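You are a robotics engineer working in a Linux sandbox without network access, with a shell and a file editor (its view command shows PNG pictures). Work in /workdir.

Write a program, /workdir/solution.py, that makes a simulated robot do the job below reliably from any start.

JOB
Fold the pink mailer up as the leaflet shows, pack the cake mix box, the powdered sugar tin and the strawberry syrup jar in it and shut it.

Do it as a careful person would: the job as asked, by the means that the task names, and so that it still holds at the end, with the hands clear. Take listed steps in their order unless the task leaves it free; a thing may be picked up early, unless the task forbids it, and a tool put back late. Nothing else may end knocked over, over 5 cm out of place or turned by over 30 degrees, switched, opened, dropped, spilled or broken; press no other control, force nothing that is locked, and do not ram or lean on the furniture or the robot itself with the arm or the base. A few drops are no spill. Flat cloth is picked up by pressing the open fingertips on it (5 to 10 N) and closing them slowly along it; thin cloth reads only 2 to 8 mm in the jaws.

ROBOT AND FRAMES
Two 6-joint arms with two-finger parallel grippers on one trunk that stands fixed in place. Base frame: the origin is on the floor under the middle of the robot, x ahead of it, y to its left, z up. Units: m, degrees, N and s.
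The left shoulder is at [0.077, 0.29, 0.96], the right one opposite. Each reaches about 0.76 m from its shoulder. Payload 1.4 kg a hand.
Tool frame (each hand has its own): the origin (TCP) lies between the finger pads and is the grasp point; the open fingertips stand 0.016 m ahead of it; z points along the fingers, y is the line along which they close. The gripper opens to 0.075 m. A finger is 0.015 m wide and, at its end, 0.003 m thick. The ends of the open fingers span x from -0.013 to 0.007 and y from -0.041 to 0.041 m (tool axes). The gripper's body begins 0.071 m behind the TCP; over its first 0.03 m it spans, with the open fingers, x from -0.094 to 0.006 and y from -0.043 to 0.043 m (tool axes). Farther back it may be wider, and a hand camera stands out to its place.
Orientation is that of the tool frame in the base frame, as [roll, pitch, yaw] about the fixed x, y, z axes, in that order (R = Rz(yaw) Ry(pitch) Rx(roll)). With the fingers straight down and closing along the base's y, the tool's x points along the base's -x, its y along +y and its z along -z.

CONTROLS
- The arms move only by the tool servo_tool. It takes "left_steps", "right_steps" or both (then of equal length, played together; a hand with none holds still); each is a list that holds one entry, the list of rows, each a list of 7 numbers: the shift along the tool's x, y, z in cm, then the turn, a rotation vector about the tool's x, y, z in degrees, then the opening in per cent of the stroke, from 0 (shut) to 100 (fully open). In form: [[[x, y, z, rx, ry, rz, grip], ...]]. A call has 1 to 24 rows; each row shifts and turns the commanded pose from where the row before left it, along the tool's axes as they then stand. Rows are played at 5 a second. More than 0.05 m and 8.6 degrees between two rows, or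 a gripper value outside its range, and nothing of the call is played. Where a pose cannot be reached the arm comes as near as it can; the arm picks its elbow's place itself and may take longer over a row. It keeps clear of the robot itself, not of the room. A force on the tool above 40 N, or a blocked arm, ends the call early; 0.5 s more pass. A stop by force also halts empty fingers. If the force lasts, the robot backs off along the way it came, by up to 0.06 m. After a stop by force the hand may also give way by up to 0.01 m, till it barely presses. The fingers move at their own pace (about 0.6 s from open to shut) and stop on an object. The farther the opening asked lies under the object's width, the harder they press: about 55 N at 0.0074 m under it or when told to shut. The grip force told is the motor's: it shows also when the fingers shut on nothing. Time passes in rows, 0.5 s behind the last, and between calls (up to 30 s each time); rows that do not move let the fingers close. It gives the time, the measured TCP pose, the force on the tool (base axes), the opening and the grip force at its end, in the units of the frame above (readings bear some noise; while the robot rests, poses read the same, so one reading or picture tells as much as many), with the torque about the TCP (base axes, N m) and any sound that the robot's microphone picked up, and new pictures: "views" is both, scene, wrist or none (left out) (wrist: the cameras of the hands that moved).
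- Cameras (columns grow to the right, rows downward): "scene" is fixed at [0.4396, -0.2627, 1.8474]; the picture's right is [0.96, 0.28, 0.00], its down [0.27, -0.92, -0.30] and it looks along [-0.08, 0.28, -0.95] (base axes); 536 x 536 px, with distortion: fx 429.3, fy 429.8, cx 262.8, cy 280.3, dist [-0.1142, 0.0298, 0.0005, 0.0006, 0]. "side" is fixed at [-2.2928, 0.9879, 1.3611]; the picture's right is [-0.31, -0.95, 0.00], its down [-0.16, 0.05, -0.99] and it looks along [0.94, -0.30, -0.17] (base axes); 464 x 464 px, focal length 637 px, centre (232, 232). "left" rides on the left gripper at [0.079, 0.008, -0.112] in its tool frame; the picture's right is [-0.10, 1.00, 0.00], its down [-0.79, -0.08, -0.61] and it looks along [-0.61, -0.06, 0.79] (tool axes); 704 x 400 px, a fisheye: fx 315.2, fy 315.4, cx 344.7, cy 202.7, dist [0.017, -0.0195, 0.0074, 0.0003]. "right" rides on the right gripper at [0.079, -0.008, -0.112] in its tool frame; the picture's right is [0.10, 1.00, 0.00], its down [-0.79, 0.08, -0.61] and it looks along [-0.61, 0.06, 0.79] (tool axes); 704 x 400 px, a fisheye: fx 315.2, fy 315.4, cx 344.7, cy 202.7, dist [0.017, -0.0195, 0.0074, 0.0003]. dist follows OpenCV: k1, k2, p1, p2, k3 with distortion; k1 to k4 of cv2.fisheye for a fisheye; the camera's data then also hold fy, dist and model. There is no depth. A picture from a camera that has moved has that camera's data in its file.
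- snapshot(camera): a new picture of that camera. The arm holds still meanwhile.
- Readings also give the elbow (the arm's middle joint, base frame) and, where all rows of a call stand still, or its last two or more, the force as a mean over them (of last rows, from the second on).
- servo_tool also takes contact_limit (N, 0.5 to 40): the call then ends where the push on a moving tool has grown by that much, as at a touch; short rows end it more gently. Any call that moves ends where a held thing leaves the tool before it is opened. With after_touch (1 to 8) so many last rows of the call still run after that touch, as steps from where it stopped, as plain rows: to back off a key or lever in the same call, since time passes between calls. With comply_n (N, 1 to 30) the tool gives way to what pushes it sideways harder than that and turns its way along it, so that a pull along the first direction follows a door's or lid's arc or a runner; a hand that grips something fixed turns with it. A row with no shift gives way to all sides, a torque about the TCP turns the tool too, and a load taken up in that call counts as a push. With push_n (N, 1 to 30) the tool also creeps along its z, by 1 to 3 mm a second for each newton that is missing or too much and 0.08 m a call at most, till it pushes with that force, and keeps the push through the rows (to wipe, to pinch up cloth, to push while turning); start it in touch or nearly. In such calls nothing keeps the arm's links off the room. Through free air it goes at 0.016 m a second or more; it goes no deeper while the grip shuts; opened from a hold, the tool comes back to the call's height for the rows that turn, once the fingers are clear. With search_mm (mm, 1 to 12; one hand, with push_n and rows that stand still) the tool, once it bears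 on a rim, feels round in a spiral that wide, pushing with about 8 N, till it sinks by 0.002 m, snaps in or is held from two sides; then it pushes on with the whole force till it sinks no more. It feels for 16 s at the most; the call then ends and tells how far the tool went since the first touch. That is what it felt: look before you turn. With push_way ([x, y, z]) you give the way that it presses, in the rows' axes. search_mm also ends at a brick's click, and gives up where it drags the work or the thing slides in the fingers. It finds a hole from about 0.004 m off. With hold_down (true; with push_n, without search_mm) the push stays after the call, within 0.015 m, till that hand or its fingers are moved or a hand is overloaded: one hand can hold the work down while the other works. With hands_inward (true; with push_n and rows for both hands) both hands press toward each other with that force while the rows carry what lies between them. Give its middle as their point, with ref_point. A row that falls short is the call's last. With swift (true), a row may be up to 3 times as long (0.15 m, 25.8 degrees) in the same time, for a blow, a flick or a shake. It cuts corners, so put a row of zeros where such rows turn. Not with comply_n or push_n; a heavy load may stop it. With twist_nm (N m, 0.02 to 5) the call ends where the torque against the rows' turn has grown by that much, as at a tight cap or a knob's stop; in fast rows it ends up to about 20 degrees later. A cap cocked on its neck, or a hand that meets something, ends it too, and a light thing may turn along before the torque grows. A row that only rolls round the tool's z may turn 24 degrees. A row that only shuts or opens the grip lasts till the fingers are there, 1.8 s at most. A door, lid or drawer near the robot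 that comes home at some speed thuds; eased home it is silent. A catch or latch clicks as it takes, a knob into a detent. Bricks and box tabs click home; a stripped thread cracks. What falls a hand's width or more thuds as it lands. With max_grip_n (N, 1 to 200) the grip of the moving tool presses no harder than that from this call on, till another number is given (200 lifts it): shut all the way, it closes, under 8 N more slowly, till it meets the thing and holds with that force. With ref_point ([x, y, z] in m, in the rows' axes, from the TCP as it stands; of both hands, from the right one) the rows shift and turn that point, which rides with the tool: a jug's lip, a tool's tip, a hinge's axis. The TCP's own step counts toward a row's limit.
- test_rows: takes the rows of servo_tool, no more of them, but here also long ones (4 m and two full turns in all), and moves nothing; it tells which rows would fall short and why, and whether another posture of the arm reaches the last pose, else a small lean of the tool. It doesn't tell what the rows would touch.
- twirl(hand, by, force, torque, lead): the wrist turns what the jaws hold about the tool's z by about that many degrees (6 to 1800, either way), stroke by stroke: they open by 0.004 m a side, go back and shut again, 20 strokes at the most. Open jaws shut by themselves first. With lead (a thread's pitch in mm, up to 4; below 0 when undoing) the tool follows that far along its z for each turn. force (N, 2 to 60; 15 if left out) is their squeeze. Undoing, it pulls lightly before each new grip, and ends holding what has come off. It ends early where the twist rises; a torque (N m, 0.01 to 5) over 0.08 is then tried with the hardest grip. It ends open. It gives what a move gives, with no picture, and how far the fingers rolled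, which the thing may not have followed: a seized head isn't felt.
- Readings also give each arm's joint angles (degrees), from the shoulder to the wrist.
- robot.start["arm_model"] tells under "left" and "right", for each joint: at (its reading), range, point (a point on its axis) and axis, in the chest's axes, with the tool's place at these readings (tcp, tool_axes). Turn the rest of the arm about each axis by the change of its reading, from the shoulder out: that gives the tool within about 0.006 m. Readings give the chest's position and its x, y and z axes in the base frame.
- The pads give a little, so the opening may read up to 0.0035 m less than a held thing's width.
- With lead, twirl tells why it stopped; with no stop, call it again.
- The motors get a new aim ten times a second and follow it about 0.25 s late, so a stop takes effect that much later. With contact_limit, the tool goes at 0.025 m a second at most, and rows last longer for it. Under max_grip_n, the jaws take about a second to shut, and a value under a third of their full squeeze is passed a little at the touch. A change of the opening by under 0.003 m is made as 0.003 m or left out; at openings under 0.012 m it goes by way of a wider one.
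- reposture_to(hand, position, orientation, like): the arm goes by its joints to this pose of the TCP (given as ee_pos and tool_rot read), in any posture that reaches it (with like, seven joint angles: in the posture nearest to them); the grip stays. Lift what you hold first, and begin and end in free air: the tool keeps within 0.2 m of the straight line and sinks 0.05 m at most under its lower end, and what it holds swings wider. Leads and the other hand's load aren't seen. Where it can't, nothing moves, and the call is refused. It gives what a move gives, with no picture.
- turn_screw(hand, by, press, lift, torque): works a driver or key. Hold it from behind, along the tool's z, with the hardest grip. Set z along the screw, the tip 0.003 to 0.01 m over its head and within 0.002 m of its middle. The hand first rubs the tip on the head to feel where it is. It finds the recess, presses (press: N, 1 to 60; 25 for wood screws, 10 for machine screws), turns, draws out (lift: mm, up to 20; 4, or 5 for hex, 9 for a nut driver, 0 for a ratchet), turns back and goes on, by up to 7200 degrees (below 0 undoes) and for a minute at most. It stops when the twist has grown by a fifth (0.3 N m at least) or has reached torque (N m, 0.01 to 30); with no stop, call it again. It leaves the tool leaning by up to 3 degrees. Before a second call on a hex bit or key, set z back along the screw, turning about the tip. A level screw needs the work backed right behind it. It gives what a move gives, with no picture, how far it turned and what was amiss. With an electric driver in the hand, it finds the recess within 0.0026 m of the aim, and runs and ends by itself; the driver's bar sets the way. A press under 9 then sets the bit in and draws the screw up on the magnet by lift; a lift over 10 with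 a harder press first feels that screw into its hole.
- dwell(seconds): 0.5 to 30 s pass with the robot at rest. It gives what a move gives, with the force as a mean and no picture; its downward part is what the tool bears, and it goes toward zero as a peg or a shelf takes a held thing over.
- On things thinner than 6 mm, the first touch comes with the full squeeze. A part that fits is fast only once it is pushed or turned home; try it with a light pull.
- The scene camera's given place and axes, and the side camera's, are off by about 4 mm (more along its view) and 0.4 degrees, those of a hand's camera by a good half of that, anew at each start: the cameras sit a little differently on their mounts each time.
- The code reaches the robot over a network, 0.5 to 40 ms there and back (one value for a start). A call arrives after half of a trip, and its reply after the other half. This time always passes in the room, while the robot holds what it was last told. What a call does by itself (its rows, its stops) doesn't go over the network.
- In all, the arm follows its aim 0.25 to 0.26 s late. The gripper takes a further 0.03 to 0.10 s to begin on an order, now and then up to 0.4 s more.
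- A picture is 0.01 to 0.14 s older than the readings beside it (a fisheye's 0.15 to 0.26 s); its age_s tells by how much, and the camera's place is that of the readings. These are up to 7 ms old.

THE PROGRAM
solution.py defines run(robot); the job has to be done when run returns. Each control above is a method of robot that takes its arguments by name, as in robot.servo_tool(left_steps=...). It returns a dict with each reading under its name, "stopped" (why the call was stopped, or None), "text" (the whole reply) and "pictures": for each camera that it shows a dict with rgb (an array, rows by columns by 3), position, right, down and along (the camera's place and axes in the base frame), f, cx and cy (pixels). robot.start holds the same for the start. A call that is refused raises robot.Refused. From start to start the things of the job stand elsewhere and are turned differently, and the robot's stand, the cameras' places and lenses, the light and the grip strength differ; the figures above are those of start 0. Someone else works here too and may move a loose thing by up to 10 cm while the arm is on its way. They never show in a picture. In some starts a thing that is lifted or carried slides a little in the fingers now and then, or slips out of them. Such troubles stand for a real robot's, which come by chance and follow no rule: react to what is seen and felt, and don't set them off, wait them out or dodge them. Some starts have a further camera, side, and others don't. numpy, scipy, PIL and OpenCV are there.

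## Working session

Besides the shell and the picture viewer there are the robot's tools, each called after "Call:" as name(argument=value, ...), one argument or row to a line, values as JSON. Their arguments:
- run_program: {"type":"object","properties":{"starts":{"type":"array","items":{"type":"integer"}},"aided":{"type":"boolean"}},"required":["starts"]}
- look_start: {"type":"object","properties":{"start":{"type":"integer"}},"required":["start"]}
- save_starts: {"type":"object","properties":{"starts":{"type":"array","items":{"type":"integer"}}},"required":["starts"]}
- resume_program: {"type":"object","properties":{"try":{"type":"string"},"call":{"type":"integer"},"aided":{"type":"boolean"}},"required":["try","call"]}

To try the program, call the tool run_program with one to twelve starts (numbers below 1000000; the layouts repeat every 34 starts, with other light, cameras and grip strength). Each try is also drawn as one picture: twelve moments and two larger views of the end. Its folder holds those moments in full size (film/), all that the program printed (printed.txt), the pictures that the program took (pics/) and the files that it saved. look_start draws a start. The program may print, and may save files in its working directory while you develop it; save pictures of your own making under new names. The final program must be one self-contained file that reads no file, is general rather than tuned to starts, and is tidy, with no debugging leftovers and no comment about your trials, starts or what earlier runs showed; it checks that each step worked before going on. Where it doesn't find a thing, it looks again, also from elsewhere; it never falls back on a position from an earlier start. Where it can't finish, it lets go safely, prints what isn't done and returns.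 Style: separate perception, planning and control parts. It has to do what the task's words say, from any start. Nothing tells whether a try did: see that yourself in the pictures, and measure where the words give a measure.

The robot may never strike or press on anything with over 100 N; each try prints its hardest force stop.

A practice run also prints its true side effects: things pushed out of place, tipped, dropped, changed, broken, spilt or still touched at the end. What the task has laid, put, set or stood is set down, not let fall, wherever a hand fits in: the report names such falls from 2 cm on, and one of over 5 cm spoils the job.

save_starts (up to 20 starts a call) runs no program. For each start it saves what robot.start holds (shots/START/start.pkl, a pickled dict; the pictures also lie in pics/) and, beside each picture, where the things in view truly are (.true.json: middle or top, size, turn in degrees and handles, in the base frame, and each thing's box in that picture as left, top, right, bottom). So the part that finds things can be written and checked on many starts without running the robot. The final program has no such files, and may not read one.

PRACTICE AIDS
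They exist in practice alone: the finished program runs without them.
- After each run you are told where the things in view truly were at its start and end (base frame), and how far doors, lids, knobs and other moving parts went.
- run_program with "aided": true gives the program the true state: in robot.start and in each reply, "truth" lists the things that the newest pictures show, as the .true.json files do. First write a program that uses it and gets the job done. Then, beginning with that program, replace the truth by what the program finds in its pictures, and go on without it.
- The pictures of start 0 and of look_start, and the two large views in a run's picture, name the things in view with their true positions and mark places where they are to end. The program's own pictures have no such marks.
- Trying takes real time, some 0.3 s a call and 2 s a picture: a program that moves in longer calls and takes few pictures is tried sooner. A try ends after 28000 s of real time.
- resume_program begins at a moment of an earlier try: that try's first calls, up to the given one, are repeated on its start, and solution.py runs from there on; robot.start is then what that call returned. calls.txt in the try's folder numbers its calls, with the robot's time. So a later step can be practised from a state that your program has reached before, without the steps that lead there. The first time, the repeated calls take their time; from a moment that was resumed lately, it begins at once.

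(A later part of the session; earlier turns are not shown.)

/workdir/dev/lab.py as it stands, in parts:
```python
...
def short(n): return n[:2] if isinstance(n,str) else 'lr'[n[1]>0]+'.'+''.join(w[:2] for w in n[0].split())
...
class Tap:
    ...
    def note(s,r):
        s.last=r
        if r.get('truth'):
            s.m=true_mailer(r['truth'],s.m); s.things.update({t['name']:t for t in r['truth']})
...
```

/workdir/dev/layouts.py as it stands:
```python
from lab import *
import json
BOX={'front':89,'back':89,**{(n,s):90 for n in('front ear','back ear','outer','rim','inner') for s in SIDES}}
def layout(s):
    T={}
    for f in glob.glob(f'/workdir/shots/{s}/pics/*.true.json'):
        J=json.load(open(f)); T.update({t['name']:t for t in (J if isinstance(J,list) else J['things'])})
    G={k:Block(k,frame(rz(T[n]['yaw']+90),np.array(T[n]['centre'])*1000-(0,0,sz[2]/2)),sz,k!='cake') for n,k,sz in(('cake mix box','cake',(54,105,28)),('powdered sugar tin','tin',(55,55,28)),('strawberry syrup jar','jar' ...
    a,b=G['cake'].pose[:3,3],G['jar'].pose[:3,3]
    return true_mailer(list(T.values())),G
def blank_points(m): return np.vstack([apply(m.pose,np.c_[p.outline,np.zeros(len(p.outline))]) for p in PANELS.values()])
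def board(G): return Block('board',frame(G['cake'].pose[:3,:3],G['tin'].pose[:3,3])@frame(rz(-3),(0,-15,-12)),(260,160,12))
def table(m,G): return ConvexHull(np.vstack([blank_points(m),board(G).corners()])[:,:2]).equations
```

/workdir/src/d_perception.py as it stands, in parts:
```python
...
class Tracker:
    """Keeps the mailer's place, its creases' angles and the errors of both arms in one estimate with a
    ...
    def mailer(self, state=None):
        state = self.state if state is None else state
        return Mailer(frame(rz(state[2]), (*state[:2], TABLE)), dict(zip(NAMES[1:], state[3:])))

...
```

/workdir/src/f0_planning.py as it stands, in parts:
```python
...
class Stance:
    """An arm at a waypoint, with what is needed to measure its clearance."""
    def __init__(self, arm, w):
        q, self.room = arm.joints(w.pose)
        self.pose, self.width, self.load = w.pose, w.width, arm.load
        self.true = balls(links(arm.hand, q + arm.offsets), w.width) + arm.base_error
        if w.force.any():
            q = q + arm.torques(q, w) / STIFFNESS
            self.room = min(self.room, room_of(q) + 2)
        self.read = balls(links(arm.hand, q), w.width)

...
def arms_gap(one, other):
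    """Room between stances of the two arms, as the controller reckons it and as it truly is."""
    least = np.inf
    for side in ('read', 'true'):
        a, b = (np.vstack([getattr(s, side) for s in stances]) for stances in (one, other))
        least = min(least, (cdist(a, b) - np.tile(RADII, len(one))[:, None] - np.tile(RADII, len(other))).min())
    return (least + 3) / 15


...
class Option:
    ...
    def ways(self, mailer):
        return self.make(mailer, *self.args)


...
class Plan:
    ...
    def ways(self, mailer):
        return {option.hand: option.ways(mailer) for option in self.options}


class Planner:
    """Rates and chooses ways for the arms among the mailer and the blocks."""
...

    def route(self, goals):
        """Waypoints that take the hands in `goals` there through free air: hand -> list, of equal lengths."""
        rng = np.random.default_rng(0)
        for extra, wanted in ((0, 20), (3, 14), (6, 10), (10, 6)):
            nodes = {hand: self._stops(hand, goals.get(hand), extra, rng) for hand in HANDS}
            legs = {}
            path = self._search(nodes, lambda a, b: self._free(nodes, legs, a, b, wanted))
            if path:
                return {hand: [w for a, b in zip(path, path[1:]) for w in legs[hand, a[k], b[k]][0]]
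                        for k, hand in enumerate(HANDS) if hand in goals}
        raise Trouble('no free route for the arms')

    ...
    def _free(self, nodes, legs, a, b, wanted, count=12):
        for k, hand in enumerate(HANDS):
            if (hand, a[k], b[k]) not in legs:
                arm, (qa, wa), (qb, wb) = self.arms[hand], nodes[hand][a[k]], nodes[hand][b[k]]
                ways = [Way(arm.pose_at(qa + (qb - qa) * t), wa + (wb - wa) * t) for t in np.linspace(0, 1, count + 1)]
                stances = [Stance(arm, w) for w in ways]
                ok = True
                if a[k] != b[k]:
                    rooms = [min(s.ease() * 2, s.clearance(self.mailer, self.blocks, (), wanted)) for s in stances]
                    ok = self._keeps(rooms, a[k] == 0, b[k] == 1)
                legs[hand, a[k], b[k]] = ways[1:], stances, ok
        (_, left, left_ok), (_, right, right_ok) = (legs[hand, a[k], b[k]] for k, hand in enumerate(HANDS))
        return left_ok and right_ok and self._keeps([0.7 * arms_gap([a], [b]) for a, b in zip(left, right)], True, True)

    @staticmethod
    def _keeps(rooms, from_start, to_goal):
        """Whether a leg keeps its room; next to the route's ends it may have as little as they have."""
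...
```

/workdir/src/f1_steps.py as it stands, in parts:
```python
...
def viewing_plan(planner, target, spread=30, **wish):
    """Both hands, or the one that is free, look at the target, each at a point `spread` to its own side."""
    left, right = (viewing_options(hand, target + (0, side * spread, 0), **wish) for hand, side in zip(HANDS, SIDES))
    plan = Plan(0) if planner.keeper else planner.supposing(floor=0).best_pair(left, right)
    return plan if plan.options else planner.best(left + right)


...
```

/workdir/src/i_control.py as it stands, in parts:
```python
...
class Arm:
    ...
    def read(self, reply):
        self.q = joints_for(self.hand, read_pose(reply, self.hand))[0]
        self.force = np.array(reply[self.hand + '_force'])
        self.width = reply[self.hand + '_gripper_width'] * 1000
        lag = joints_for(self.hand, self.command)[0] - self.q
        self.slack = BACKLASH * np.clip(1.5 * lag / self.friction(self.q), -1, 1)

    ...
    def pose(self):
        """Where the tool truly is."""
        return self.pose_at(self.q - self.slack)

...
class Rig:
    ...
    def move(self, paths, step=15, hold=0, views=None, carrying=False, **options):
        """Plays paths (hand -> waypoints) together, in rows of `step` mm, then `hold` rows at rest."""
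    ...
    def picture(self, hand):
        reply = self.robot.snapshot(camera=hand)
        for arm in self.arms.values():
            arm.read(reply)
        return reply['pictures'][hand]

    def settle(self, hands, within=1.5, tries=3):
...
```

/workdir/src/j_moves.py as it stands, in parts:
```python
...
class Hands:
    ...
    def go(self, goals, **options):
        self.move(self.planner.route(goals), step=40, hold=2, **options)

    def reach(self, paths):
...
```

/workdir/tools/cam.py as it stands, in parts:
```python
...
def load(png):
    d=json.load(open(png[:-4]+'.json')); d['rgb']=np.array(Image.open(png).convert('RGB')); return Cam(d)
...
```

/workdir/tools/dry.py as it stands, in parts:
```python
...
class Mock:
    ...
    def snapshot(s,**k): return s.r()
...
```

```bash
        self.survey() if seen else self.sweep_for_blank()
        self.eyes.take_stock(views)
        for swing, pitch, roll, far in ((30, -10, 12, 290), (-35, 15, -15, 270), (-15, -15, 17, 250), (45, 20, -8, 270)):
            views += self.watch(self.mailer.pose[:3, 3], spread=80, swing=swing, pitch=pitch, roll=roll, far=far)
            self.eyes.follow(views[-2:])
        missing = self.eyes.take_stock(views)
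        for target in ((600, -200), (650, 300), (450, -450), (700, 0)):
            if missing:
                views += self.watch(np.array([*target, TABLE]), pitch=20, far=420)
                missing = self.eyes.take_stock(views)
        if set(missing) - {'leaflet'}:
            raise Trouble('not found: ' + ', '.join(missing))

    def sweep_for_blank(self):
        for target in product((330, 480), (0, 200, -200)):
            if self.eyes.discover(self.watch(np.array([*target, TABLE]), far=450)):
                return
        raise Trouble('the mailer is not to be seen')

    def stand(self, stage):
        """Slides the mailer to where the arms can do a stage of the job."""
        target = choose_stand(self.planner, stage)
        slide = self.carry if self.mailer.angle(('outer', 1)) > 70 else self.drag
        for _ in range(7):
            if target is None or max(np.divide(apart(self.mailer.pose, target), (7, 2.2))) < 1:
                return
            self.note('stand %s %s' % (stage, vec(place_of(target))))  # dev
            self.attempt(slide, next_stop(self.planner, target))
            self.survey()

    def fold(self, name):
        """Folds a panel till it is seen to rest far enough up."""
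        stage, overfold = kind(name), 158
        for _ in range(6):
            angle = self.mailer.angle(name)
            if angle >= LEAST[stage]:
                return
            self.stand('box' if stage == 'wing' else stage)
            if stage in ('wing', 'front ear'):
                self.attempt(self.wing if stage == 'wing' else self.front_ear, name[1])
            elif stage == 'inner' or angle < LIFTED:
                self.attempt(self.pinch_lift, name)
            elif stage == 'front':
                overfold += (angle > 78) * (LEAST[stage] + 2 - angle) / 0.59
                self.attempt(self.scoop, name, overfold)
            else:
                self.attempt(self.scoop, name)
            self.survey(name)
        if self.mailer.angle(name) < LEAST[stage] - 3:
            raise Trouble(f'the {stage} does not stay folded')

    def raise_back(self):
        for _ in range(3):
            if not self.planner.keeper:
                self.stand('crank')
                self.attempt(self.crank)
            if self.planner.keeper:
                self.tilt_back(87)
            self.survey('back')
            if self.planner.keeper and 85 < self.mailer.angle('back') < 89:
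                return
        if not self.planner.keeper or not 83 < self.mailer.angle('back') < 91:
            raise Trouble('the back wall does not stand')

    def lock_side(self, side):
        """Rolls a side over its two ears till its tabs are in their slots."""
        hand, panels = HANDS[side > 0], [(name, side) for name in ('outer', 'inner')]
        if side < 0:
            self.stand('box')
        for _ in range(3):
            for last in (105, 112, 120):
                if self.mailer.angle(('back ear', side)) < LEAST['back ear']:
                    self.attempt(self.back_ear, side, last)
                    self.survey(('back ear', side))
            if self.attempt(self.roll, side):
                if side > 0:
                    self.take_over(hand, side)
                else:
                    self.let_go(hand)
                    self.let_go(OTHER[hand])
                self.survey(('back ear', -1))
                return
            self.withdraw()
            self.survey(*panels)
        raise Trouble('the tabs of a side do not click in')

    def pack(self):
        """Packs the nearest good that is not yet in the box."""
        loose = [self.planner.block(good.name) for good in GOODS if self.planner.block(good.name).packed is None]
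        good = min(loose, key=lambda g: min(np.linalg.norm(g.pose[:3, 3] - MOUNT[hand]) for hand in HANDS))
        for _ in range(7):
            self.locate(good)
            plan = pack_plan(self.planner.supposing(floor=0.3), good)
            plan = next((p for p in (plan, plan.options or fetch_plan(self.planner, good), pack_plan(self.planner, good)) if isinstance(p, Plan) and p.options), None)
            if not plan:
                raise Trouble(f'no hand reaches the {good.name}')
            if self.attempt(self.transfer, good, plan):
                place = apply(inverse(self.mailer.pose), good.pose[:3, 3])
                if outside(place, EDGES[0]) < 0:
                    good.packed = inverse(self.mailer.pose) @ good.pose
                    self.eyes.find(good, self.survey(), 8, 8)
                    good.packed = inverse(self.mailer.pose) @ good.pose
                    return
        raise Trouble(f'the {good.name} could not be packed')

    def locate(self, good):
        """Finds a good anew, from other sides and farther round if need be."""
        for swing, pitch, far, reach in ((0, 20, 300, 30), (0, 20, 380, 130), (30, 30, 400, 160), (-30, 10, 450, 250)):
            plan = self.planner.best([o for hand in HANDS for o in viewing_options(hand, good.pose[:3, 3], swing, pitch, 0, far)])
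            paths = plan.ways(self.mailer)
            if paths:
                self.reach(paths)
                if self.eyes.find(good, [self.eyes.view(hand) for hand in paths], reach, 90) > SURE:
                    good.pose = self.resting(good.pose)
                    return
        raise Trouble(f'the {good.name} is not to be seen')

    def close(self):
        for _ in range(3):
            self.stand('box')
            self.attempt(self.shut)
            self.survey('lid', 'flap')
            if self.mailer.angle('lid') > 86:
                return
        raise Trouble('the lid does not stay shut')


def run(robot):
    Job(Rig(robot)).work()
E
python3 - <<'E'
p='/workdir/dev/lab.py'; s=open(p).read()
i=s.index("class LabRig"); j=s.index("def guarded")
s=s[:i]+'''class LabEyes(Eyes):
    def view(s,hand,picture=None):
        picture=picture or s.rig.picture(hand); v=Eyes.view(s,hand,picture); s.count=getattr(s,'count',0)+1; v.tag='%03d%s'%(s.count,hand[0]); t=s.rig.robot
        pickle.dump((picture,s.rig.arms,hand,s.greys[hand],s.tracker.state,s.tracker.cov,t.m,t.things,s.planner.blocks),open('v_%s.pkl'%v.tag,'wb')); return v
    def tell(s,tag,views,ok,before):
        m,t=s.planner.mailer,s.rig.robot.m; o=''
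        if t:
            o='d%s '%vec(place_of(m.pose)-place_of(t.pose))+' '.join('%s%+.0f'%(short(n),m.angle(n)-t.angle(n)) for n in NAMES[1:] if abs(m.angle(n)-t.angle(n))>2.5)+' | '+s.job.news()
        else: o=s.job.news(m)
        print('  ',tag,'' if ok else 'FAILED',*['%s:%d/%d'%(v.tag,*s.tracker.support([v])) for v in views],'c%s'%vec(place_of(m.pose)-before),o)
    def follow(s,views,loose=()):
        b=place_of(s.planner.mailer.pose); ok=Eyes.follow(s,views,loose); s.tell('look',views,ok,b); return ok
    def discover(s,views):
        b=place_of(s.planner.mailer.pose); ok=Eyes.discover(s,views); s.tell('discover',views,ok,b); return ok
    def find(s,block,views,reach,spin):
        b=place_of(block.pose); q=Eyes.find(s,block,views,reach,spin); t=[t for n,t in s.rig.robot.things.items() if block.name in n.split() and 'centre' in t]
        print('   find',block.name,views[-1].tag,'%.2f'%q,vec(place_of(block.pose)),*['d'+vec(block.pose[:2,3]-1000*np.array(t['centre'][:2])) for t in t[:1]]); return q
class Lab(Job):
    def __init__(s,robot,run=None,stop=99,probe=True):
        sys.stdout=open('log.txt','w',buffering=1); s.robot=Tap(robot); s.stop,s.probe,s.seen,s.first,s.clock=stop,probe,[],0,time.process_time()
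        Job.__init__(s,Rig(s.robot)); s.eyes=LabEyes(s.rig,s.planner); s.eyes.job=s
        if run:
            t=robot.start['t']; f=min(glob.glob('/workdir/runs/%s_*/st_*.pkl'%run),key=lambda f:abs(float(f.split('st_')[-1][:-4])-t))
            arms,s.robot.m,s.robot.n,s.robot.things,s.eyes.tracker,s.eyes.greys,s.eyes.count,pl,s.first,more=pickle.load(open(f,'rb')); print('resume',t,f[-13:],'step',s.first)
            s.arms.update(arms); vars(s.planner).update(pl); vars(s).update(more); s.eyes.publish()
    def save(s):
        pickle.dump((s.arms,s.robot.m,s.robot.n,s.robot.things,s.eyes.tracker,s.eyes.greys,getattr(s.eyes,'count',0),{k:v for k,v in vars(s.planner).items() if k!='arms'},s.k,
                     {k:v for k,v in vars(s).items() if k in('home',)}),open('st_%.1f.pkl'%s.robot.last['t'],'wb'))
    def begin(s,k,step,args):
        s.k=k; s.save(); print('== %d %s%s t=%.0f call %d cpu %.0f'%(k,step.__name__,args,s.robot.last['t'],s.robot.n,time.process_time()-s.clock))
        if k>=s.stop: raise SystemExit
    def attempt(s,move,*a):
        s.save(); print(' - %s call %d'%(move.__name__,s.robot.n)); return Job.attempt(s,move,*a)
    def play(s):
        try: s.work(s.first)
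        except SystemExit: pass
        except Exception: print(traceback.format_exc()[-900:])
        print('END t=%.0f'%s.robot.last['t'],describe(s.robot.m) if s.robot.m else '')
    def news(s,m=None):
        d=describe(m or s.robot.m).split(); seen,s.seen=s.seen,d; return ' '.join([w for w in d if w not in seen]+[w.split('=')[0]+'=0' for w in seen[1:] if w.split('=')[0] not in [x.split('=')[0] for x in d]])
    def note(s,tag,*a,truth=0):
        if not a or isinstance(a[0],Way): return print(' ',tag,' || '.join(show(s.planner,w) for w in a))
        if truth and s.probe and s.robot.m: s.robot.snapshot(camera='scene')
        F,o=a[0],''
        for h in a[1:]:
            r=s.arms[h]; o+=' %s%s e%s F%s w%.1f'%(h[0].upper(),vec(apply(inverse(F)@r.pose(),r.goal.at)),vec(-r.miss()@F[:3,:3]),vec(r.force@F[:3,:3]),r.width)
        print('    ',tag,o,'|',s.news() if s.robot.m else '')
def load_view(f):
    pic,arms,hand,greys,state,cov,m,things,blocks=pickle.load(open(f,'rb')); tr=Tracker(); tr.state,tr.cov=state,cov
    v=View(pic,arms[hand],arms[OTHER[hand]],np.median(greys,axis=0) if len(greys)>4 else None); v.pic=pic; v.things=things; v.blocks=blocks; return v,tr,m
'''+s[j:]
s=s.replace("return '%s cam%.0f lean%s'%(np.round(apply(T,w.at)).astype(int),heading(T),np.round(z[:2]/max(np.hypot(*z[:2]),1e-9)*t).astype(int))","return '%s cam%.0f lean%s'%(vec(apply(T,w.at)),heading(T),vec(z[:2]/max(np.hypot(*z[:2]),1e-9)*t))")
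s=s.replace("import sys,os,pickle,glob,time,copy,traceback","import sys,os,pickle,glob,time,traceback")
open(p,'w').write(s)
E
cat > tools/exp <<'E'
#!/bin/bash
# exp "ARGS of Lab" : writes a dev solution.py
cat > /workdir/solution.py <<F
import os; os.environ['OMP_NUM_THREADS']=os.environ['OPENBLAS_NUM_THREADS']='1'
import sys; sys.path.insert(0,'/workdir/dev')
from lab import *
def run(robot): Lab(robot,$1).play()
F
E
chmod +x tools/exp; tools/exp "stop=1"; cat > /tmp/st.py <<'E'
import sys; sys.path[:0]=['/workdir/dev','/workdir/tools']
from layouts import *
L=pickle.load(open('/workdir/dev/leaflets.pkl','rb'))
for s in map(int,sys.argv[1:]):
    m,G=layout(s); p=fake(0,0,0); p.mailer=Mailer(m.pose); p.blocks=[LEAFLET.at(L[s]),board(G),*G.values()]; t=time.time()
    p.table=ConvexHull(np.vstack([blank_points(m)]+[b.corners() for b in p.blocks])[:,:2]).equations; print(s,vec(place_of(m.pose)),end=' ')
    for stage,A in [('inner',{('inner',k):18 for k in SIDES}),('front',{'front':87,**{('front ear',k):-25 for k in SIDES}}),('back ear',{('back ear',k):87 for k in SIDES}),('front ear',{('front ear',k):87 for k in SIDES}),('crank',{'back':88,**{(n,1):90 for n in('outer','rim','inner')}}),('box',{})]:
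        T=choose_stand(p,stage); n=0; worst=99
        if T is not None:
            while max(np.divide(apart(p.mailer.pose,T),(7,2.2)))>1 and n<7:
                N=next_stop(p,T); worst=min(worst,margins(p,np.linspace(place_of(p.mailer.pose),place_of(N),8)).min()); p.mailer=replace(p.mailer,pose=N); n+=1
        print(stage[:2]+stage[-1],'%sx%d m%.0f/%.0f'%(vec(place_of(T)),n,margins(p,[place_of(T)])[0],worst) if T is not None else '','%.2f'%stage_value(p,stage,-.6),end=' |'); p.mailer=p.mailer.bent(A)
    print(' %.0fs'%(time.time()-t),flush=True)
E
export OMP_NUM_THREADS=1; (python3 /tmp/st.py $(seq 0 2 33) > /tmp/st0.txt 2>&1 &  python3 /tmp/st.py $(seq 1 2 33) > /tmp/st1.txt 2>&1; wait); sort -n /tmp/st0.txt /tmp/st1.txt; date
```

```text
0 (259,184,-20) inr (345,180,-90)x3 m3/3 0.50 |frt (385,150,-90)x1 m-11/-11 0.40 |bar  0.27 |frr  0.40 |crk  -0.13 |box (380,50,-90)x2 m-3/-5 0.40 | 31s
1 (374,224,-109) inr  0.50 |frt  0.40 |bar (325,150,-100)x1 m42/-6 0.40 |frr (345,150,-100)x1 m22/22 0.40 |crk (355,180,-95)x1 m9/9 0.16 |box (380,95,-88)x1 m48/48 0.40 | 31s
2 (382,114,-51) inr  0.50 |frt  0.40 |bar  0.22 |frr  0.40 |crk (415,150,-75)x1 m38/20 0.20 |box (380,95,-88)x1 m112/58 0.40 | 24s
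3 (352,11,-45) inr (345,60,-60)x1 m26/24 0.50 |frt  0.40 |bar  0.40 |frr (345,150,-100)x2 m33/14 0.40 |crk (367,120,-95)x1 m8/8 0.20 |box (380,95,-88)x1 m142/99 0.40 | 40s
4 (375,139,-79) inr  0.50 |frt  0.40 |bar  0.28 |frr  0.40 |crk (370,210,-90)x1 m24/-2 0.20 |box (380,95,-88)x1 m62/54 0.40 | 24s
5 (359,242,-13) inr (365,210,-80)x4 m36/9 0.50 |frt  0.25 |bar (345,180,-80)x1 m28/28 0.28 |frr  0.40 |crk (370,240,-90)x1 m43/28 0.20 |box (400,140,-90)x1 m29/29 0.40 | 30s
6 (278,197,-61) inr (345,180,-80)x2 m14/14 0.50 |frt (365,150,-70)x1 m-1/-1 0.40 |bar  0.28 |frr  0.40 |crk (355,210,-95)x1 m6/-1 -0.04 |box (380,95,-88)x1 m45/45 0.40 | 26s
7 (436,226,-51) inr (365,150,-70)x1 m39/25 0.50 |frt (385,150,-70)x1 m30/30 0.40 |bar (365,150,-60)x1 m42/30 0.28 |frr  0.40 |crk (400,180,-80)x1 m44/42 0.20 |box (420,110,-90)x1 m65/65 0.40 | 31s
8 (304,57,-64) inr  0.33 |frt (345,90,-60)x1 m37/37 0.40 |bar  0.28 |frr (345,90,-80)x1 m33/33 0.40 |crk (370,120,-90)x1 m23/23 0.20 |box  0.40 | 22s
9 (295,187,-71) inr  0.50 |frt (345,120,-60)x1 m5/5 0.40 |bar  0.28 |frr  0.13 |crk  -0.60 |box (380,95,-88)x1 m53/53 0.40 | 19s
10 (360,146,-73) inr  0.50 |frt  0.40 |bar  0.28 |frr  0.40 |crk (367,150,-95)x1 m30/18 0.20 |box  0.38 | 22s
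11 (367,161,-62) inr  0.50 |frt  0.40 |bar (325,180,-60)x1 m28/11 0.28 |frr (365,180,-60)x1 m34/28 0.40 |crk (370,210,-90)x1 m37/29 0.20 |box (380,95,-88)x1 m40/40 0.40 | 41s
12 (308,157,-114) inr  0.50 |frt (345,210,-60)x2 m34/-1 0.40 |bar (325,150,-100)x2 m28/11 0.40 |frr (345,210,-100)x1 m33/33 0.40 |crk (355,240,-95)x1 m18/18 0.20 |box (380,110,-90)x1 m31/31 0.40 | 31s
13 (332,172,-31) inr (345,210,-80)x2 m23/4 0.50 |frt (345,180,-60)x1 m1/1 0.40 |bar (325,180,-80)x1 m26/1 0.28 |frr  0.20 |crk (355,240,-95)x1 m27/26 0.20 |box (380,140,-90)x1 m35/35 0.40 | 28s
14 (386,169,-80) inr  0.50 |frt  0.40 |bar (325,120,-80)x1 m17/-9 0.40 |frr (345,120,-80)x1 m17/17 0.40 |crk (370,150,-90)x1 m8/8 0.04 |box (380,95,-88)x1 m45/45 0.40 | 30s
15 (286,-96,-125) inr  -0.60 |frt  0.27 |bar  0.40 |frr  -0.60 |crk  -0.60 |box (380,-10,-90)x1 m198/99 0.40 | 11s
16 (349,125,-63) inr  0.50 |frt  0.40 |bar  0.28 |frr (365,120,-80)x1 m32/18 0.40 |crk (385,120,-85)x1 m29/29 0.20 |box  0.40 | 22s
17 (308,98,-67) inr  0.50 |frt (345,90,-60)x1 m33/33 0.40 |bar  0.28 |frr (345,120,-80)x1 m36/29 0.40 |crk (385,120,-85)x1 m14/14 0.20 |box (380,95,-88)x1 m136/99 0.40 | 27s
18 (355,195,-120) inr  0.50 |frt  0.40 |bar  0.40 |frr  0.27 |crk (355,210,-95)x1 m24/19 0.20 |box (380,95,-88)x1 m69/69 0.40 | 22s
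19 (376,181,-23) inr (365,120,-60)x2 m35/9 0.50 |frt  0.40 |bar  0.28 |frr  0.40 |crk (385,120,-85)x1 m25/23 0.20 |box  0.40 | 20s
20 (350,194,-33) inr (365,150,-70)x2 m39/9 0.50 |frt  0.40 |bar  0.28 |frr  0.40 |crk (400,180,-80)x1 m28/28 0.20 |box (400,140,-90)x1 m91/77 0.40 | 22s
21 (426,128,-39) inr (385,120,-80)x2 m59/8 0.50 |frt  0.40 |bar  0.28 |frr  0.40 |crk (385,120,-85)x1 m64/61 0.20 |box  0.40 | 24s
22 (404,204,-93) inr  0.50 |frt  0.40 |bar (380,90,-90)x1 m20/18 0.40 |frr  0.40 |crk  0.20 |box  0.40 | 28s
23 (419,130,-23) inr (365,120,-70)x2 m35/-9 0.50 |frt  0.40 |bar  0.28 |frr  0.40 |crk (385,120,-85)x1 m44/35 0.20 |box  0.40 | 20s
24 (320,41,-39) inr (345,30,-70)x1 m21/18 0.50 |frt  0.40 |bar  0.40 |frr  0.27 |crk (385,60,-85)x4 m11/9 0.20 |box (380,20,-90)x1 m100/95 0.40 | 33s
25 (276,188,-11) inr (345,120,-70)x6 m-19/-21 0.50 |frt  -0.38 |bar  0.28 |frr  0.27 |crk  -0.60 |box (380,20,-90)x1 m10/10 0.40 | 30s
26 (353,222,-105) inr  0.50 |frt  0.40 |bar (345,120,-100)x1 m31/27 0.40 |frr  0.40 |crk (355,210,-95)x1 m25/24 0.20 |box (380,95,-88)x1 m36/36 0.40 | 23s
27 (422,249,-120) inr  0.50 |frt  0.40 |bar (325,150,-100)x1 m28/28 0.40 |frr (345,180,-100)x1 m44/28 0.40 |crk (367,210,-95)x1 m50/44 0.20 |box (380,140,-90)x1 m48/48 0.40 | 31s
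28 (364,195,-72) inr  0.50 |frt  0.40 |bar (345,180,-80)x1 m31/0 0.28 |frr  0.40 |crk (385,180,-85)x1 m24/24 0.20 |box (380,110,-90)x1 m58/58 0.40 | 25s
29 (373,-21,-95) inr  0.50 |frt  0.33 |bar  0.40 |frr  0.40 |crk (370,60,-90)x1 m6/6 0.20 |box  0.40 | 26s
30 (355,43,-58) inr  0.50 |frt  0.40 |bar  0.40 |frr  0.27 |crk (380,95,-88)x1 m49/16 0.20 |box  0.40 | 21s
31 (301,93,-24) inr (345,120,-80)x2 m9/9 0.50 |frt (345,120,-60)x1 m1/1 0.40 |bar  0.28 |frr  0.13 |crk (370,120,-90)x2 m0/-1 0.20 |box (380,95,-88)x1 m55/55 0.40 | 28s
32 (288,105,-74) inr  0.50 |frt (365,90,-70)x1 m20/20 0.40 |bar  0.28 |frr  0.40 |crk (385,120,-85)x1 m13/13 0.20 |box (380,95,-88)x1 m88/87 0.40 | 24s
33 (324,165,-49) inr (365,150,-70)x1 m34/30 0.50 |frt  0.40 |bar  0.28 |frr  0.40 |crk (370,210,-90)x1 m31/25 0.20 |box (380,95,-88)x1 m81/81 0.40 | 22s
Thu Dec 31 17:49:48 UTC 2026
```

```bash
cd /workdir; tools/exp "stop=4"
```

```text
(no output)
```

Call:
run_program(
  starts=[16],
  aided=true,
)

```text
start 16: the program crashed; ended at 4 s after 2 calls; force stops 0; side effects: none; picture: runs/068_start16/film.png
truly, at the start (base frame, m): pink mailer middle [0.349, 0.125, 0.741], turned -63.0 degrees; cake mix box middle [0.541, -0.138, 0.766], turned 56.0 degrees; pink mailer inside top [0.353, 0.127, 0.743], turned -63.0 degrees; powdered sugar tin middle [0.604, -0.204, 0.766], turned 41.0 degrees; strawberry syrup jar middle [0.688, -0.231, 0.773], turned 53.0 degrees; pink mailer front wall middle [0.258, 0.078, 0.741], turned to 0.0 degrees (shut 90.0, open 0.0); pink mailer left outer wall middle [0.283, 0.254, 0.741], turned to 0.0 degrees (shut 90.0, open 0.0); pink mailer left front ear middle [0.197, 0.199, 0.741], turned to -0.0 degrees (shut 90.0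, open 0.0); pink mailer back wall middle [0.441, 0.172, 0.741], turned to -0.0 degrees (shut 90.0, open 0.0); pink mailer right front ear middle [0.321, -0.042, 0.741], turned to -0.0 degrees (shut 90.0, open 0.0); pink mailer right outer wall middle [0.416, -0.004, 0.741], turned to 0.0 degrees (shut 90.0, open 0.0); pink mailer left wall top middle [0.265, 0.289, 0.741], turned to 0.0 degrees (shut 90.0, open 0.0); pink mailer left back ear middle [0.378, 0.292, 0.741], turned to 0.0 degrees (shut 90.0, open 0.0); pink mailer right wall top middle [0.434, -0.039, 0.741], turned to 0.0 degrees (shut 90.0, open 0.0); pink mailer right back ear middle [0.502, 0.052, 0.741], turned to 0.0 degrees (shut 90.0, open 0.0); pink mailer left inner wall middle [0.247, 0.324, 0.741], turned to 0.0 degrees (shut 90.0, open 0.0)
truly, at the end (base frame, m): pink mailer middle [0.349, 0.125, 0.741], turned -63.0 degrees; cake mix box middle [0.541, -0.138, 0.766], turned 56.0 degrees; pink mailer inside top [0.353, 0.127, 0.743], turned -63.0 degrees; powdered sugar tin middle [0.604, -0.204, 0.766], turned 41.0 degrees; strawberry syrup jar middle [0.688, -0.231, 0.773], turned 53.0 degrees; pink mailer left outer wall middle [0.283, 0.254, 0.741], turned to 0.0 degrees (shut 90.0, open 0.0); pink mailer left wall top middle [0.265, 0.289, 0.741], turned to 0.0 degrees (shut 90.0, open 0.0); pink mailer left back ear middle [0.378, 0.292, 0.741], turned to 0.0 degrees (shut 90.0, open 0.0); pink mailer left inner wall middle [0.247, 0.324, 0.741], turned to 0.0 degrees (shut 90.0, open 0.0); pink mailer left front ear middle [0.197, 0.199, 0.741], turned to -0.0 degrees (shut 90.0, open 0.0); pink mailer back wall middle [0.441, 0.172, 0.741], turned to -0.0 degrees (shut 90.0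, open 0.0); pink mailer front wall middle [0.258, 0.078, 0.741], turned to 0.0 degrees (shut 90.0, open 0.0); pink mailer left lid wing middle [0.475, 0.33, 0.741], turned to 0.0 degrees (shut 90.0, open 0.0); pink mailer right front ear middle [0.321, -0.042, 0.741], turned to -0.0 degrees (shut 90.0, open 0.0); pink mailer lid middle [0.531, 0.219, 0.741], turned to 0.0 degrees (shut 90.0, open 0.0); pink mailer right inner wall middle [0.452, -0.074, 0.741], turned to 0.0 degrees (shut 90.0, open 0.0)
truly, parts that move: pink mailer front wall turns from 90 (shut) to 0 (open) degrees: 0 at the start, 0 to 0 on the way, 0 at the end; pink mailer left outer wall turns from 90 (shut) to 0 (open) degrees: 0 at the start, 0 to 0 on the way, 0 at the end; pink mailer left front ear turns from 90 (shut) to 0 (open) degrees: -0 at the start, -0 to -0 on the way, -0 at the end; pink mailer back wall turns from 90 (shut) to 0 (open) degrees: -0 at the start, -0 to -0 on the way, -0 at the end; pink mailer right front ear turns from 90 (shut) to 0 (open) degrees: -0 at the start, -0 to -0 on the way, -0 at the end; pink mailer right outer wall turns from 90 (shut) to 0 (open) degrees: 0 at the start, 0 to 0 on the way, 0 at the end; pink mailer left wall top turns from 90 (shut) to 0 (open) degrees: 0 at the start, 0 to 0 on the way, 0 at the end; pink mailer left back ear turns from 90 (shut) to 0 (open) degrees: 0 at the start, 0 to 0 on the way, 0 at the end
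Traceback (most recent call last):
  File "solution.py", line 4, in run
    def run(robot): Lab(robot,stop=4).play()
                    ~~~~~~~~~~~~~~~~~~~~~~^^
  File "/workdir/dev/lab.py", line 76, in play
    print('END t=%.0f'%s.robot.last['t'],describe(s.robot.m) if s.robot.m else '')
                       ~~~~~~~~~~~~^^^^^
KeyError: 't'
```

```bash
cd /workdir; tools/log | cut -c1-230
```

```text
== 0 get_bearings[] t=0 call 0 cpu 0
   discover  001l:166/166 002r:216/218 c(-8,117,27) d(-7,-8,0)  | M(349,125,-62.7)
File "/workdir/src/k_job.py", line 55, in get_bearings
    views += [self.eyes.view(hand) for hand in HANDS]
              ~~~~~~~~~~~~~~^^^^^^
  File "/workdir/dev/lab.py", line 41, in view
    picture=picture or s.rig.picture(hand); v=Eyes.view(s,hand,picture); s.count=getattr(s,'count',0)+1; v.tag='%03d%s'%(s.count,hand[0]); t=s.rig.robot
                       ~~~~~~~~~~~~~^^^^^^
  File "/workdir/src/i_control.py", line 185, in picture
    arm.read(reply)
    ~~~~~~~~^^^^^^^
  File "/workdir/src/i_control.py", line 45, in read
    self.q = joints_for(self.hand, read_pose(reply, self.hand))[0]
                                   ~~~~~~~~~^^^^^^^^^^^^^^^^^^
  File "/workdir/src/i_control.py", line 17, in read_pose
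    R = Rotation.from_euler('xyz', reply[hand + '_tool_rot'], degrees=True).as_matrix()
                                   ~~~~~^^^^^^^^^^^^^^^^^^^^
KeyError: 'left_tool_rot'
```

```bash
cd /workdir; python3 - <<'E'
p='src/i_control.py'; s=open(p).read()
s=s.replace("""        reply = self.robot.snapshot(camera=hand)
        for arm in self.arms.values():
            arm.read(reply)
        return reply['pictures'][hand]
""","""        return self.robot.snapshot(camera=hand)['pictures'][hand]
"""); open(p,'w').write(s)
p='dev/lab.py'; s=open(p).read()
s=s.replace("        s.last=r\n","        if 't' in r: s.last=r\n"); open(p,'w').write(s)
E
```

```text
(no output)
```

Call:
run_program(
  starts=[16],
  aided=true,
)

```text
start 16: the program ran to its end; ended at 32 s after 20 calls; force stops 0; side effects: none; picture: runs/069_start16/film.png
truly, at the start (base frame, m): pink mailer middle [0.349, 0.125, 0.741], turned -63.0 degrees; cake mix box middle [0.541, -0.138, 0.766], turned 56.0 degrees; pink mailer inside top [0.353, 0.127, 0.743], turned -63.0 degrees; powdered sugar tin middle [0.604, -0.204, 0.766], turned 41.0 degrees; strawberry syrup jar middle [0.688, -0.231, 0.773], turned 53.0 degrees; pink mailer front wall middle [0.258, 0.078, 0.741], turned to 0.0 degrees (shut 90.0, open 0.0); pink mailer left outer wall middle [0.283, 0.254, 0.741], turned to 0.0 degrees (shut 90.0, open 0.0); pink mailer left front ear middle [0.197, 0.199, 0.741], turned to -0.0 degrees (shut 90.0, open 0.0); pink mailer back wall middle [0.441, 0.172, 0.741], turned to -0.0 degrees (shut 90.0, open 0.0); pink mailer right front ear middle [0.321, -0.042, 0.741], turned to -0.0 degrees (shut 90.0, open 0.0); pink mailer right outer wall middle [0.416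, -0.004, 0.741], turned to 0.0 degrees (shut 90.0, open 0.0); pink mailer left wall top middle [0.265, 0.289, 0.741], turned to 0.0 degrees (shut 90.0, open 0.0); pink mailer left back ear middle [0.378, 0.292, 0.741], turned to 0.0 degrees (shut 90.0, open 0.0); pink mailer right wall top middle [0.434, -0.039, 0.741], turned to 0.0 degrees (shut 90.0, open 0.0); pink mailer right back ear middle [0.502, 0.052, 0.741], turned to 0.0 degrees (shut 90.0, open 0.0); pink mailer left inner wall middle [0.247, 0.324, 0.741], turned to 0.0 degrees (shut 90.0, open 0.0)
truly, at the end (base frame, m): pink mailer middle [0.349, 0.125, 0.741], turned -63.0 degrees; cake mix box middle [0.541, -0.138, 0.766], turned 56.0 degrees; pink mailer inside top [0.353, 0.127, 0.743], turned -63.0 degrees; powdered sugar tin middle [0.604, -0.204, 0.766], turned 41.0 degrees; strawberry syrup jar middle [0.688, -0.231, 0.773], turned 53.0 degrees; pink mailer left inner wall middle [0.247, 0.324, 0.741], turned to 0.0 degrees (shut 90.0, open 0.0); pink mailer left wall top middle [0.265, 0.289, 0.741], turned to 0.0 degrees (shut 90.0, open 0.0); pink mailer left outer wall middle [0.283, 0.254, 0.741], turned to 0.0 degrees (shut 90.0, open 0.0); pink mailer left back ear middle [0.378, 0.292, 0.741], turned to 0.0 degrees (shut 90.0, open 0.0); pink mailer left front ear middle [0.197, 0.199, 0.741], turned to -0.0 degrees (shut 90.0, open 0.0); pink mailer left lid wing middle [0.475, 0.33, 0.741], turned to 0.0 degrees (shut 90.0, open 0.0); pink mailer back wall middle [0.441, 0.172, 0.741], turned to -0.0 degrees (shut 90.0, open 0.0); pink mailer front wall middle [0.258, 0.078, 0.741], turned to 0.0 degrees (shut 90.0, open 0.0); pink mailer lid middle [0.531, 0.219, 0.741],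 turned to 0.0 degrees (shut 90.0, open 0.0); pink mailer right front ear middle [0.321, -0.042, 0.741], turned to -0.0 degrees (shut 90.0, open 0.0)
truly, parts that move: pink mailer front wall turns from 90 (shut) to 0 (open) degrees: 0 at the start, 0 to 0 on the way, 0 at the end; pink mailer left outer wall turns from 90 (shut) to 0 (open) degrees: 0 at the start, 0 to 0 on the way, 0 at the end; pink mailer left front ear turns from 90 (shut) to 0 (open) degrees: -0 at the start, -0 to -0 on the way, -0 at the end; pink mailer back wall turns from 90 (shut) to 0 (open) degrees: -0 at the start, -0 to -0 on the way, -0 at the end; pink mailer right front ear turns from 90 (shut) to 0 (open) degrees: -0 at the start, -0 to -0 on the way, -0 at the end; pink mailer right outer wall turns from 90 (shut) to 0 (open) degrees: 0 at the start, 0 to 0 on the way, 0 at the end; pink mailer left wall top turns from 90 (shut) to 0 (open) degrees: 0 at the start, 0 to 0 on the way, 0 at the end; pink mailer left back ear turns from 90 (shut) to 0 (open) degrees: 0 at the start, 0 to 0 on the way, 0 at the end
```

```bash
cd /workdir; tools/log | cut -c1-230
```

```text
== 0 get_bearings[] t=0 call 0 cpu 0
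   discover  001l:166/166 002r:216/218 c(-8,117,27) d(-7,-8,0)  | M(349,125,-62.7)
   look  003l:167/167 004r:214/215 c(0,3,-1) d(-8,-5,-1)  | M(349,125,-62.8)
   look  005l:149/149 006r:223/224 c(0,2,1) d(-8,-3,-1)  | 
   look  007l:156/156 008r:44/44 c(-1,0,0) d(-9,-3,-1)  | M(349,125,-62.7)
   look  009l:155/155 010r:172/172 c(0,1,0) d(-8,-2,-1)  | 
   find leaflet 008r 0.87 (671,458,-53)
   find board 008r 0.64 (631,-223,-38)
   find cake 008r 0.85 (526,-142,146) d(-15,-4)
   find tin 008r 0.63 (588,-208,-38) d(-16,-4)
   find jar 008r 0.65 (666,-234,-38) d(-22,-3)
   look  011l:120/120 012r:128/131 c(1,-1,0) d(-8,-3,-1)  | 
   look  013l:119/120 014r:172/175 c(1,0,0) d(-7,-3,-1)  | 
!! 28.7 None ['oached as far as the arm can: row 8 (row 8: the arm would meet the other arm; short by 0.01 m and 6.0 degrees)', 'ached as far as the arm can: row 8 (row 8: the arm would meet the other arm; short by 0.008 m and 2.0
Stopped: a pose could not be reached. Not done: finding the things, creasing a side, raising the front wall, folding a back ear in, folding a front ear in, raising the back wall, rolling a side in, packing the goods, folding a win
END t=32 M(349,125,-62.8) 
```

```bash
cd /workdir; cat > /tmp/a.py <<'E'
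import sys; sys.path[:0]=['/workdir/dev','/workdir/tools']
from lab import *
pic,arms,hand,greys,state,cov,m,things,blocks=pickle.load(open('runs/069_start16/v_014r.pkl','rb'))
p=Planner(arms); tr=Tracker(); tr.state=state; p.mailer=tr.mailer(); p.blocks=blocks
plan=viewing_plan(p,p.mailer.pose[:3,3],spread=80,swing=-15,pitch=-15,roll=17,far=250); W=plan.ways(p.mailer); print(plan.value,[o.args[1:] for o in plan.options])
R=p.route({h:w[0] for h,w in W.items()})
for a,b in zip(R['left'],R['right']):
    A,B=Stance(arms['left'],a),Stance(arms['right'],b); g=cdist(A.read,B.read)-RADII[:,None]-RADII; print('%.0f'%g.min(),np.unravel_index(g.argmin(),g.shape)[0],np.unravel_index(g.argmin(),g.shape)[1],end=' | ')
E
python3 /tmp/a.py; tail -5 runs/069_start16/calls.txt | cut -c1-400; cat dev/body.py | head -30 | cut -c1-220
```

```text
0.586 [(np.float64(15.843408469099046), -15, 17, 250), (np.float64(35.54475938804151), 7, -17, 300)]
90 6 3 | 69 6 3 | 50 6 3 | 36 6 3 | 31 6 3 | 33 14 15 | 18 11 3 | 5 11 3 | -10 10 3 | -7 10 3 | 8 18 15 | -19 19 15 | -16 19 15 | -13 19 15 | -10 19 15 | -7 19 15 | -3 19 15 | 1 19 15 | 5 19 15 | 10 19 15 | 14 19 15 | 18 19 15 | 23 19 15 | 25 10 8 | 16 25.8 s servo_tool
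17 25.9 s snapshot
18 25.9 s snapshot
19 28.7 s servo_tool
20 32.3 s servo_tool
from kin import *
# link (0 tool,1 link5,2 link4,3 forearm), x,y,z,r (mm), finger side
SPH=np.array([[0,92,0,-122,16,0],[0,36,0,-115,13,0],[0,-42,0,-135,30,0],[0,-59,45,-95,14,0],[0,-59,-45,-95,14,0]]+[[0,x,s*y,z,r,s] for s in(1,-1) for x,y,z,r in[(-4,4,4,8),(-12,12,-24,10),(-11,24,-62,14),(-93,22,-61,13)]
 [[1,0,0,0,38,0],[2,10,0,0,54,0],[2,71,0,66,41,0],[3,-50,0,-8,40,0],[3,-100,0,-10,33,0],[3,-160,0,-10,34,0],[3,-245,0,-60,45,0]],float)
RAD=SPH[:,4]/1000; LK=SPH[:,0].astype(int)
def spheres(h,q,w=0):
    s,e,wr,c,T=chain(h,q); R3=rz(q[0])@ry(q[1]+q[2]); R4=R3@ry(q[3])
    F=np.array([T,T_(R4@rz(q[4]),c),T_(R4,wr),T_(R3,wr)])[LK]; L=SPH[:,1:4]/1000; L[:,1]+=w/2*SPH[:,5]
    return np.einsum('kij,kj->ki',F[:,:3,:3],L)+F[:,:3,3]
def gap_arms(a,b): return (np.linalg.norm(a[:,None]-b,axis=-1)-RAD[:,None]-RAD).min()
def gap_plate(a):
    dx,dz=a[:,0]-.16,a[:,2]-.868
    return (np.where(np.maximum(dx,dz)>0,np.hypot(np.maximum(dx,0),np.maximum(dz,0)),np.maximum(dx,dz))-RAD).min()
# mailer: name -> parent, point on hinge, outward direction, outline (flat, mm)
def mirror(P): return [(-x,y) for x,y in P[::-1]]
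def sym(P): return P+mirror(P)
PAN={'base':(None,None,None,[(108,-66.5),(108,66.5),(-108,66.5),(-108,-66.5)]),
 'fw':('base',(0,-66.5),(0,-1),[(0,-128.5),(7,-131),(11,-139.2),(105,-139.2),(105,-66.5),(-105,-66.5),(-105,-139.2),(-11,-139.2),(-7,-131)]),
 'bw':('base',(0,66.5),(0,1),sym([(105,66.5),(105,139.4)])),
 'l':('bw',(0,139.4),(0,1),sym([(97,139.4),(97,269.5)])),
 'f':('l',(0,269.5),(0,1),sym([(92,269.5),(92,320),(88,330),(78,336)]))}
for s,n in((1,'r'),(-1,'l')):
    m=(lambda P:P) if s>0 else mirror
    PAN[n+'fe']=('fw',(s*105,0),(s,0),m([(105,-137.5),(141,-135.5),(167,-121),(167,-74),(164,-70),(105,-70)]))
    PAN[n+'be']=('bw',(s*105,0),(s,0),m([(105,70),(164,70),(167,74),(167,121),(141,135.5),(105,137.5)]))
    PAN[n+'ow']=('base',(s*108.2,0),(s,0),m([(108.2,-66.8),(181.3,-66.8),(181.3,66.8),(108.2,66.8)]))
    PAN[n+'wt']=(n+'ow',(s*181.3,0),(s,0),m([(181.3,-66.8),(188,-63),(188,63),(181.3,66.8)]))
    PAN[n+'iw']=(n+'wt',(s*188,0),(s,0),m([(188,-63),(259,-60),(259,-46),(262,-44),(262,-24),(259,-22),(259,22),(262,24),(262,44),(259,46),(259,60),(188,63)]))
    PAN[n+'lw']=('l',(s*97,0),(s,0),m([(97,141),(117,149),(133,159.5),(146,174),(161,197),(161,240),(97,262)]))
def frames(ang):
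```

```bash
cd /workdir; cat > tools/ed.py <<'E'
def edit(p,*pairs):
    p='/workdir/'+p; s=open(p).read()
    for a,b in pairs:
        assert s.count(a)>=1,(p,a); s=s.replace(a,b)
    open(p,'w').write(s)
def sub(p,a,b,new):
    p='/workdir/'+p; s=open(p).read(); i=s.index(a); j=s.index(b,i) if b else len(s); open(p,'w').write(s[:i]+new+s[j:])
E
PYTHONPATH=tools python3 - <<'E'
from ed import *
edit('src/f0_planning.py',("""        return left_ok and right_ok and self._keeps([0.7 * arms_gap([a], [b]) for a, b in zip(left, right)], True, True)
""","""        gaps = [arms_gap([one], [other]) * 15 / wanted for one, other in zip(left, right)] if left_ok and right_ok else None
        return bool(gaps) and self._keeps(gaps, a == (0, 0), all(k == min(1, len(nodes[hand]) - 1) for k, hand in zip(b, HANDS)))
"""),
("        self.pose, self.width, self.load = w.pose, w.width, arm.load\n","        self.pose, self.width, self.load, self.spare = w.pose, w.width, arm.load, max(w.room - 12, 0) / 2\n"),
("    return (least + 3) / 15\n","    return (least + 3 - one[0].spare - other[0].spare) / 15\n"))
edit('src/j_moves.py',("""        self.move(self.planner.route(goals), step=40, hold=2, **options)
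""","""        \"\"\"Takes the hands to their goals through free air, by another route if the first one is cut short.\"\"\"
        for attempt in range(3):
            try:
                return self.move(self.planner.route(goals, attempt), step=40, hold=2, **options)
            except Stopped:
                if attempt == 2 or self.rig.reply['stopped']:
                    raise
"""))
edit('src/f0_planning.py',("    def route(self, goals):","    def route(self, goals, attempt=0):"),
("rng = np.random.default_rng(0)\n        for extra, wanted in ((0, 20), (3, 14), (6, 10), (10, 6)):","rng = np.random.default_rng(attempt)\n        for extra, wanted in ((4, 30),) * (attempt > 0) + ((0, 20), (3, 14), (6, 10), (10, 6)):"))
E
python3 /tmp/a.py
```

```text
0.42599999999999993 [(np.float64(35.843408469099046), -15, 17, 210), (np.float64(55.54475938804151), 7, -17, 300)]
110 6 3 | 109 6 3 | 108 6 3 | 107 6 3 | 106 6 3 | 106 6 3 | 106 6 3 | 106 6 3 | 106 6 3 | 107 6 3 | 108 6 3 | 109 6 3 | 90 6 3 | 73 6 3 | 59 6 3 | 51 6 3 | 51 6 3 | 59 6 3 | 51 10 3 | 33 10 3 | 24 10 3 | 29 10 3 | 43 10 3 | 36 10 7 | 
```

Call:
run_program(
  starts=[16],
  aided=true,
)

```text
start 16: the program ran to its end; ended at 170 s after 100 calls; force stops 0; side effects: none; picture: runs/070_start16/film.png
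truly, at the start (base frame, m): pink mailer middle [0.349, 0.125, 0.741], turned -63.0 degrees; cake mix box middle [0.541, -0.138, 0.766], turned 56.0 degrees; pink mailer inside top [0.353, 0.127, 0.743], turned -63.0 degrees; powdered sugar tin middle [0.604, -0.204, 0.766], turned 41.0 degrees; strawberry syrup jar middle [0.688, -0.231, 0.773], turned 53.0 degrees; pink mailer front wall middle [0.258, 0.078, 0.741], turned to 0.0 degrees (shut 90.0, open 0.0); pink mailer left outer wall middle [0.283, 0.254, 0.741], turned to 0.0 degrees (shut 90.0, open 0.0); pink mailer left front ear middle [0.197, 0.199, 0.741], turned to -0.0 degrees (shut 90.0, open 0.0); pink mailer back wall middle [0.441, 0.172, 0.741], turned to -0.0 degrees (shut 90.0, open 0.0); pink mailer right front ear middle [0.321, -0.042, 0.741], turned to -0.0 degrees (shut 90.0, open 0.0); pink mailer right outer wall middle [0.416, -0.004, 0.741], turned to 0.0 degrees (shut 90.0, open 0.0); pink mailer left wall top middle [0.265, 0.289, 0.741], turned to 0.0 degrees (shut 90.0, open 0.0); pink mailer left back ear middle [0.378, 0.292, 0.741], turned to 0.0 degrees (shut 90.0, open 0.0); pink mailer right wall top middle [0.434, -0.039, 0.741], turned to 0.0 degrees (shut 90.0, open 0.0); pink mailer right back ear middle [0.502, 0.052, 0.741], turned to 0.0 degrees (shut 90.0, open 0.0); pink mailer left inner wall middle [0.247, 0.324, 0.741], turned to 0.0 degrees (shut 90.0, open 0.0)
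truly, at the end (base frame, m): pink mailer middle [0.372, 0.119, 0.742], turned -60.0 degrees; cake mix box middle [0.541, -0.138, 0.766], turned 56.0 degrees; pink mailer inside top [0.376, 0.121, 0.743], turned -60.0 degrees; powdered sugar tin middle [0.604, -0.204, 0.766], turned 41.0 degrees; strawberry syrup jar middle [0.688, -0.231, 0.773], turned 53.0 degrees; pink mailer right front ear middle [0.363, -0.035, 0.777], turned to -36.5 degrees (shut 90.0, open 0.0); pink mailer front wall middle [0.315, 0.086, 0.778], turned to 90.1 degrees (shut 90.0, open 0.0); pink mailer left front ear middle [0.235, 0.189, 0.777], turned to -36.6 degrees (shut 90.0, open 0.0); pink mailer left outer wall middle [0.3, 0.245, 0.742], turned to 0.1 degrees (shut 90.0, open 0.0); pink mailer left wall top middle [0.281, 0.279, 0.742], turned to -1.3 degrees (shut 90.0, open 0.0); pink mailer right outer wall middle [0.444, -0.007, 0.742], turned to 0.1 degrees (shut 90.0, open 0.0); pink mailer left inner wall middle [0.262, 0.313, 0.75], turned to 14.9 degrees (shut 90.0, open 0.0); pink mailer right wall top middle [0.464, -0.042, 0.742], turned to -1.3 degrees (shut 90.0, open 0.0); pink mailer left back ear middle [0.394, 0.287, 0.742], turned to 0.0 degrees (shut 90.0, open 0.0); pink mailer right inner wall middle [0.483, -0.075, 0.75], turned to 15.4 degrees (shut 90.0, open 0.0); pink mailer back wall middle [0.462, 0.17, 0.742], turned to -0.0 degrees (shut 90.0, open 0.0)
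truly, parts that move: pink mailer front wall turns from 90 (shut) to 0 (open) degrees: 0 at the start, 0 to 161.5 on the way, 90.1 at the end; pink mailer left outer wall turns from 90 (shut) to 0 (open) degrees: 0 at the start, 0 to 0.2 on the way, 0.1 at the end; pink mailer left front ear turns from 90 (shut) to 0 (open) degrees: -0 at the start, -68.2 to -0 on the way, -36.6 at the end; pink mailer back wall turns from 90 (shut) to 0 (open) degrees: -0 at the start, -0 to -0 on the way, -0 at the end; pink mailer right front ear turns from 90 (shut) to 0 (open) degrees: -0 at the start, -68.2 to -0 on the way, -36.5 at the end; pink mailer right outer wall turns from 90 (shut) to 0 (open) degrees: 0 at the start, 0 to 0.1 on the way, 0.1 at the end; pink mailer left wall top turns from 90 (shut) to 0 (open) degrees: 0 at the start, -3.2 to 3.5 on the way, -1.3 at the end; pink mailer left back ear turns from 90 (shut) to 0 (open) degrees: 0 at the start, 0 to 0 on the way, 0 at the end
```

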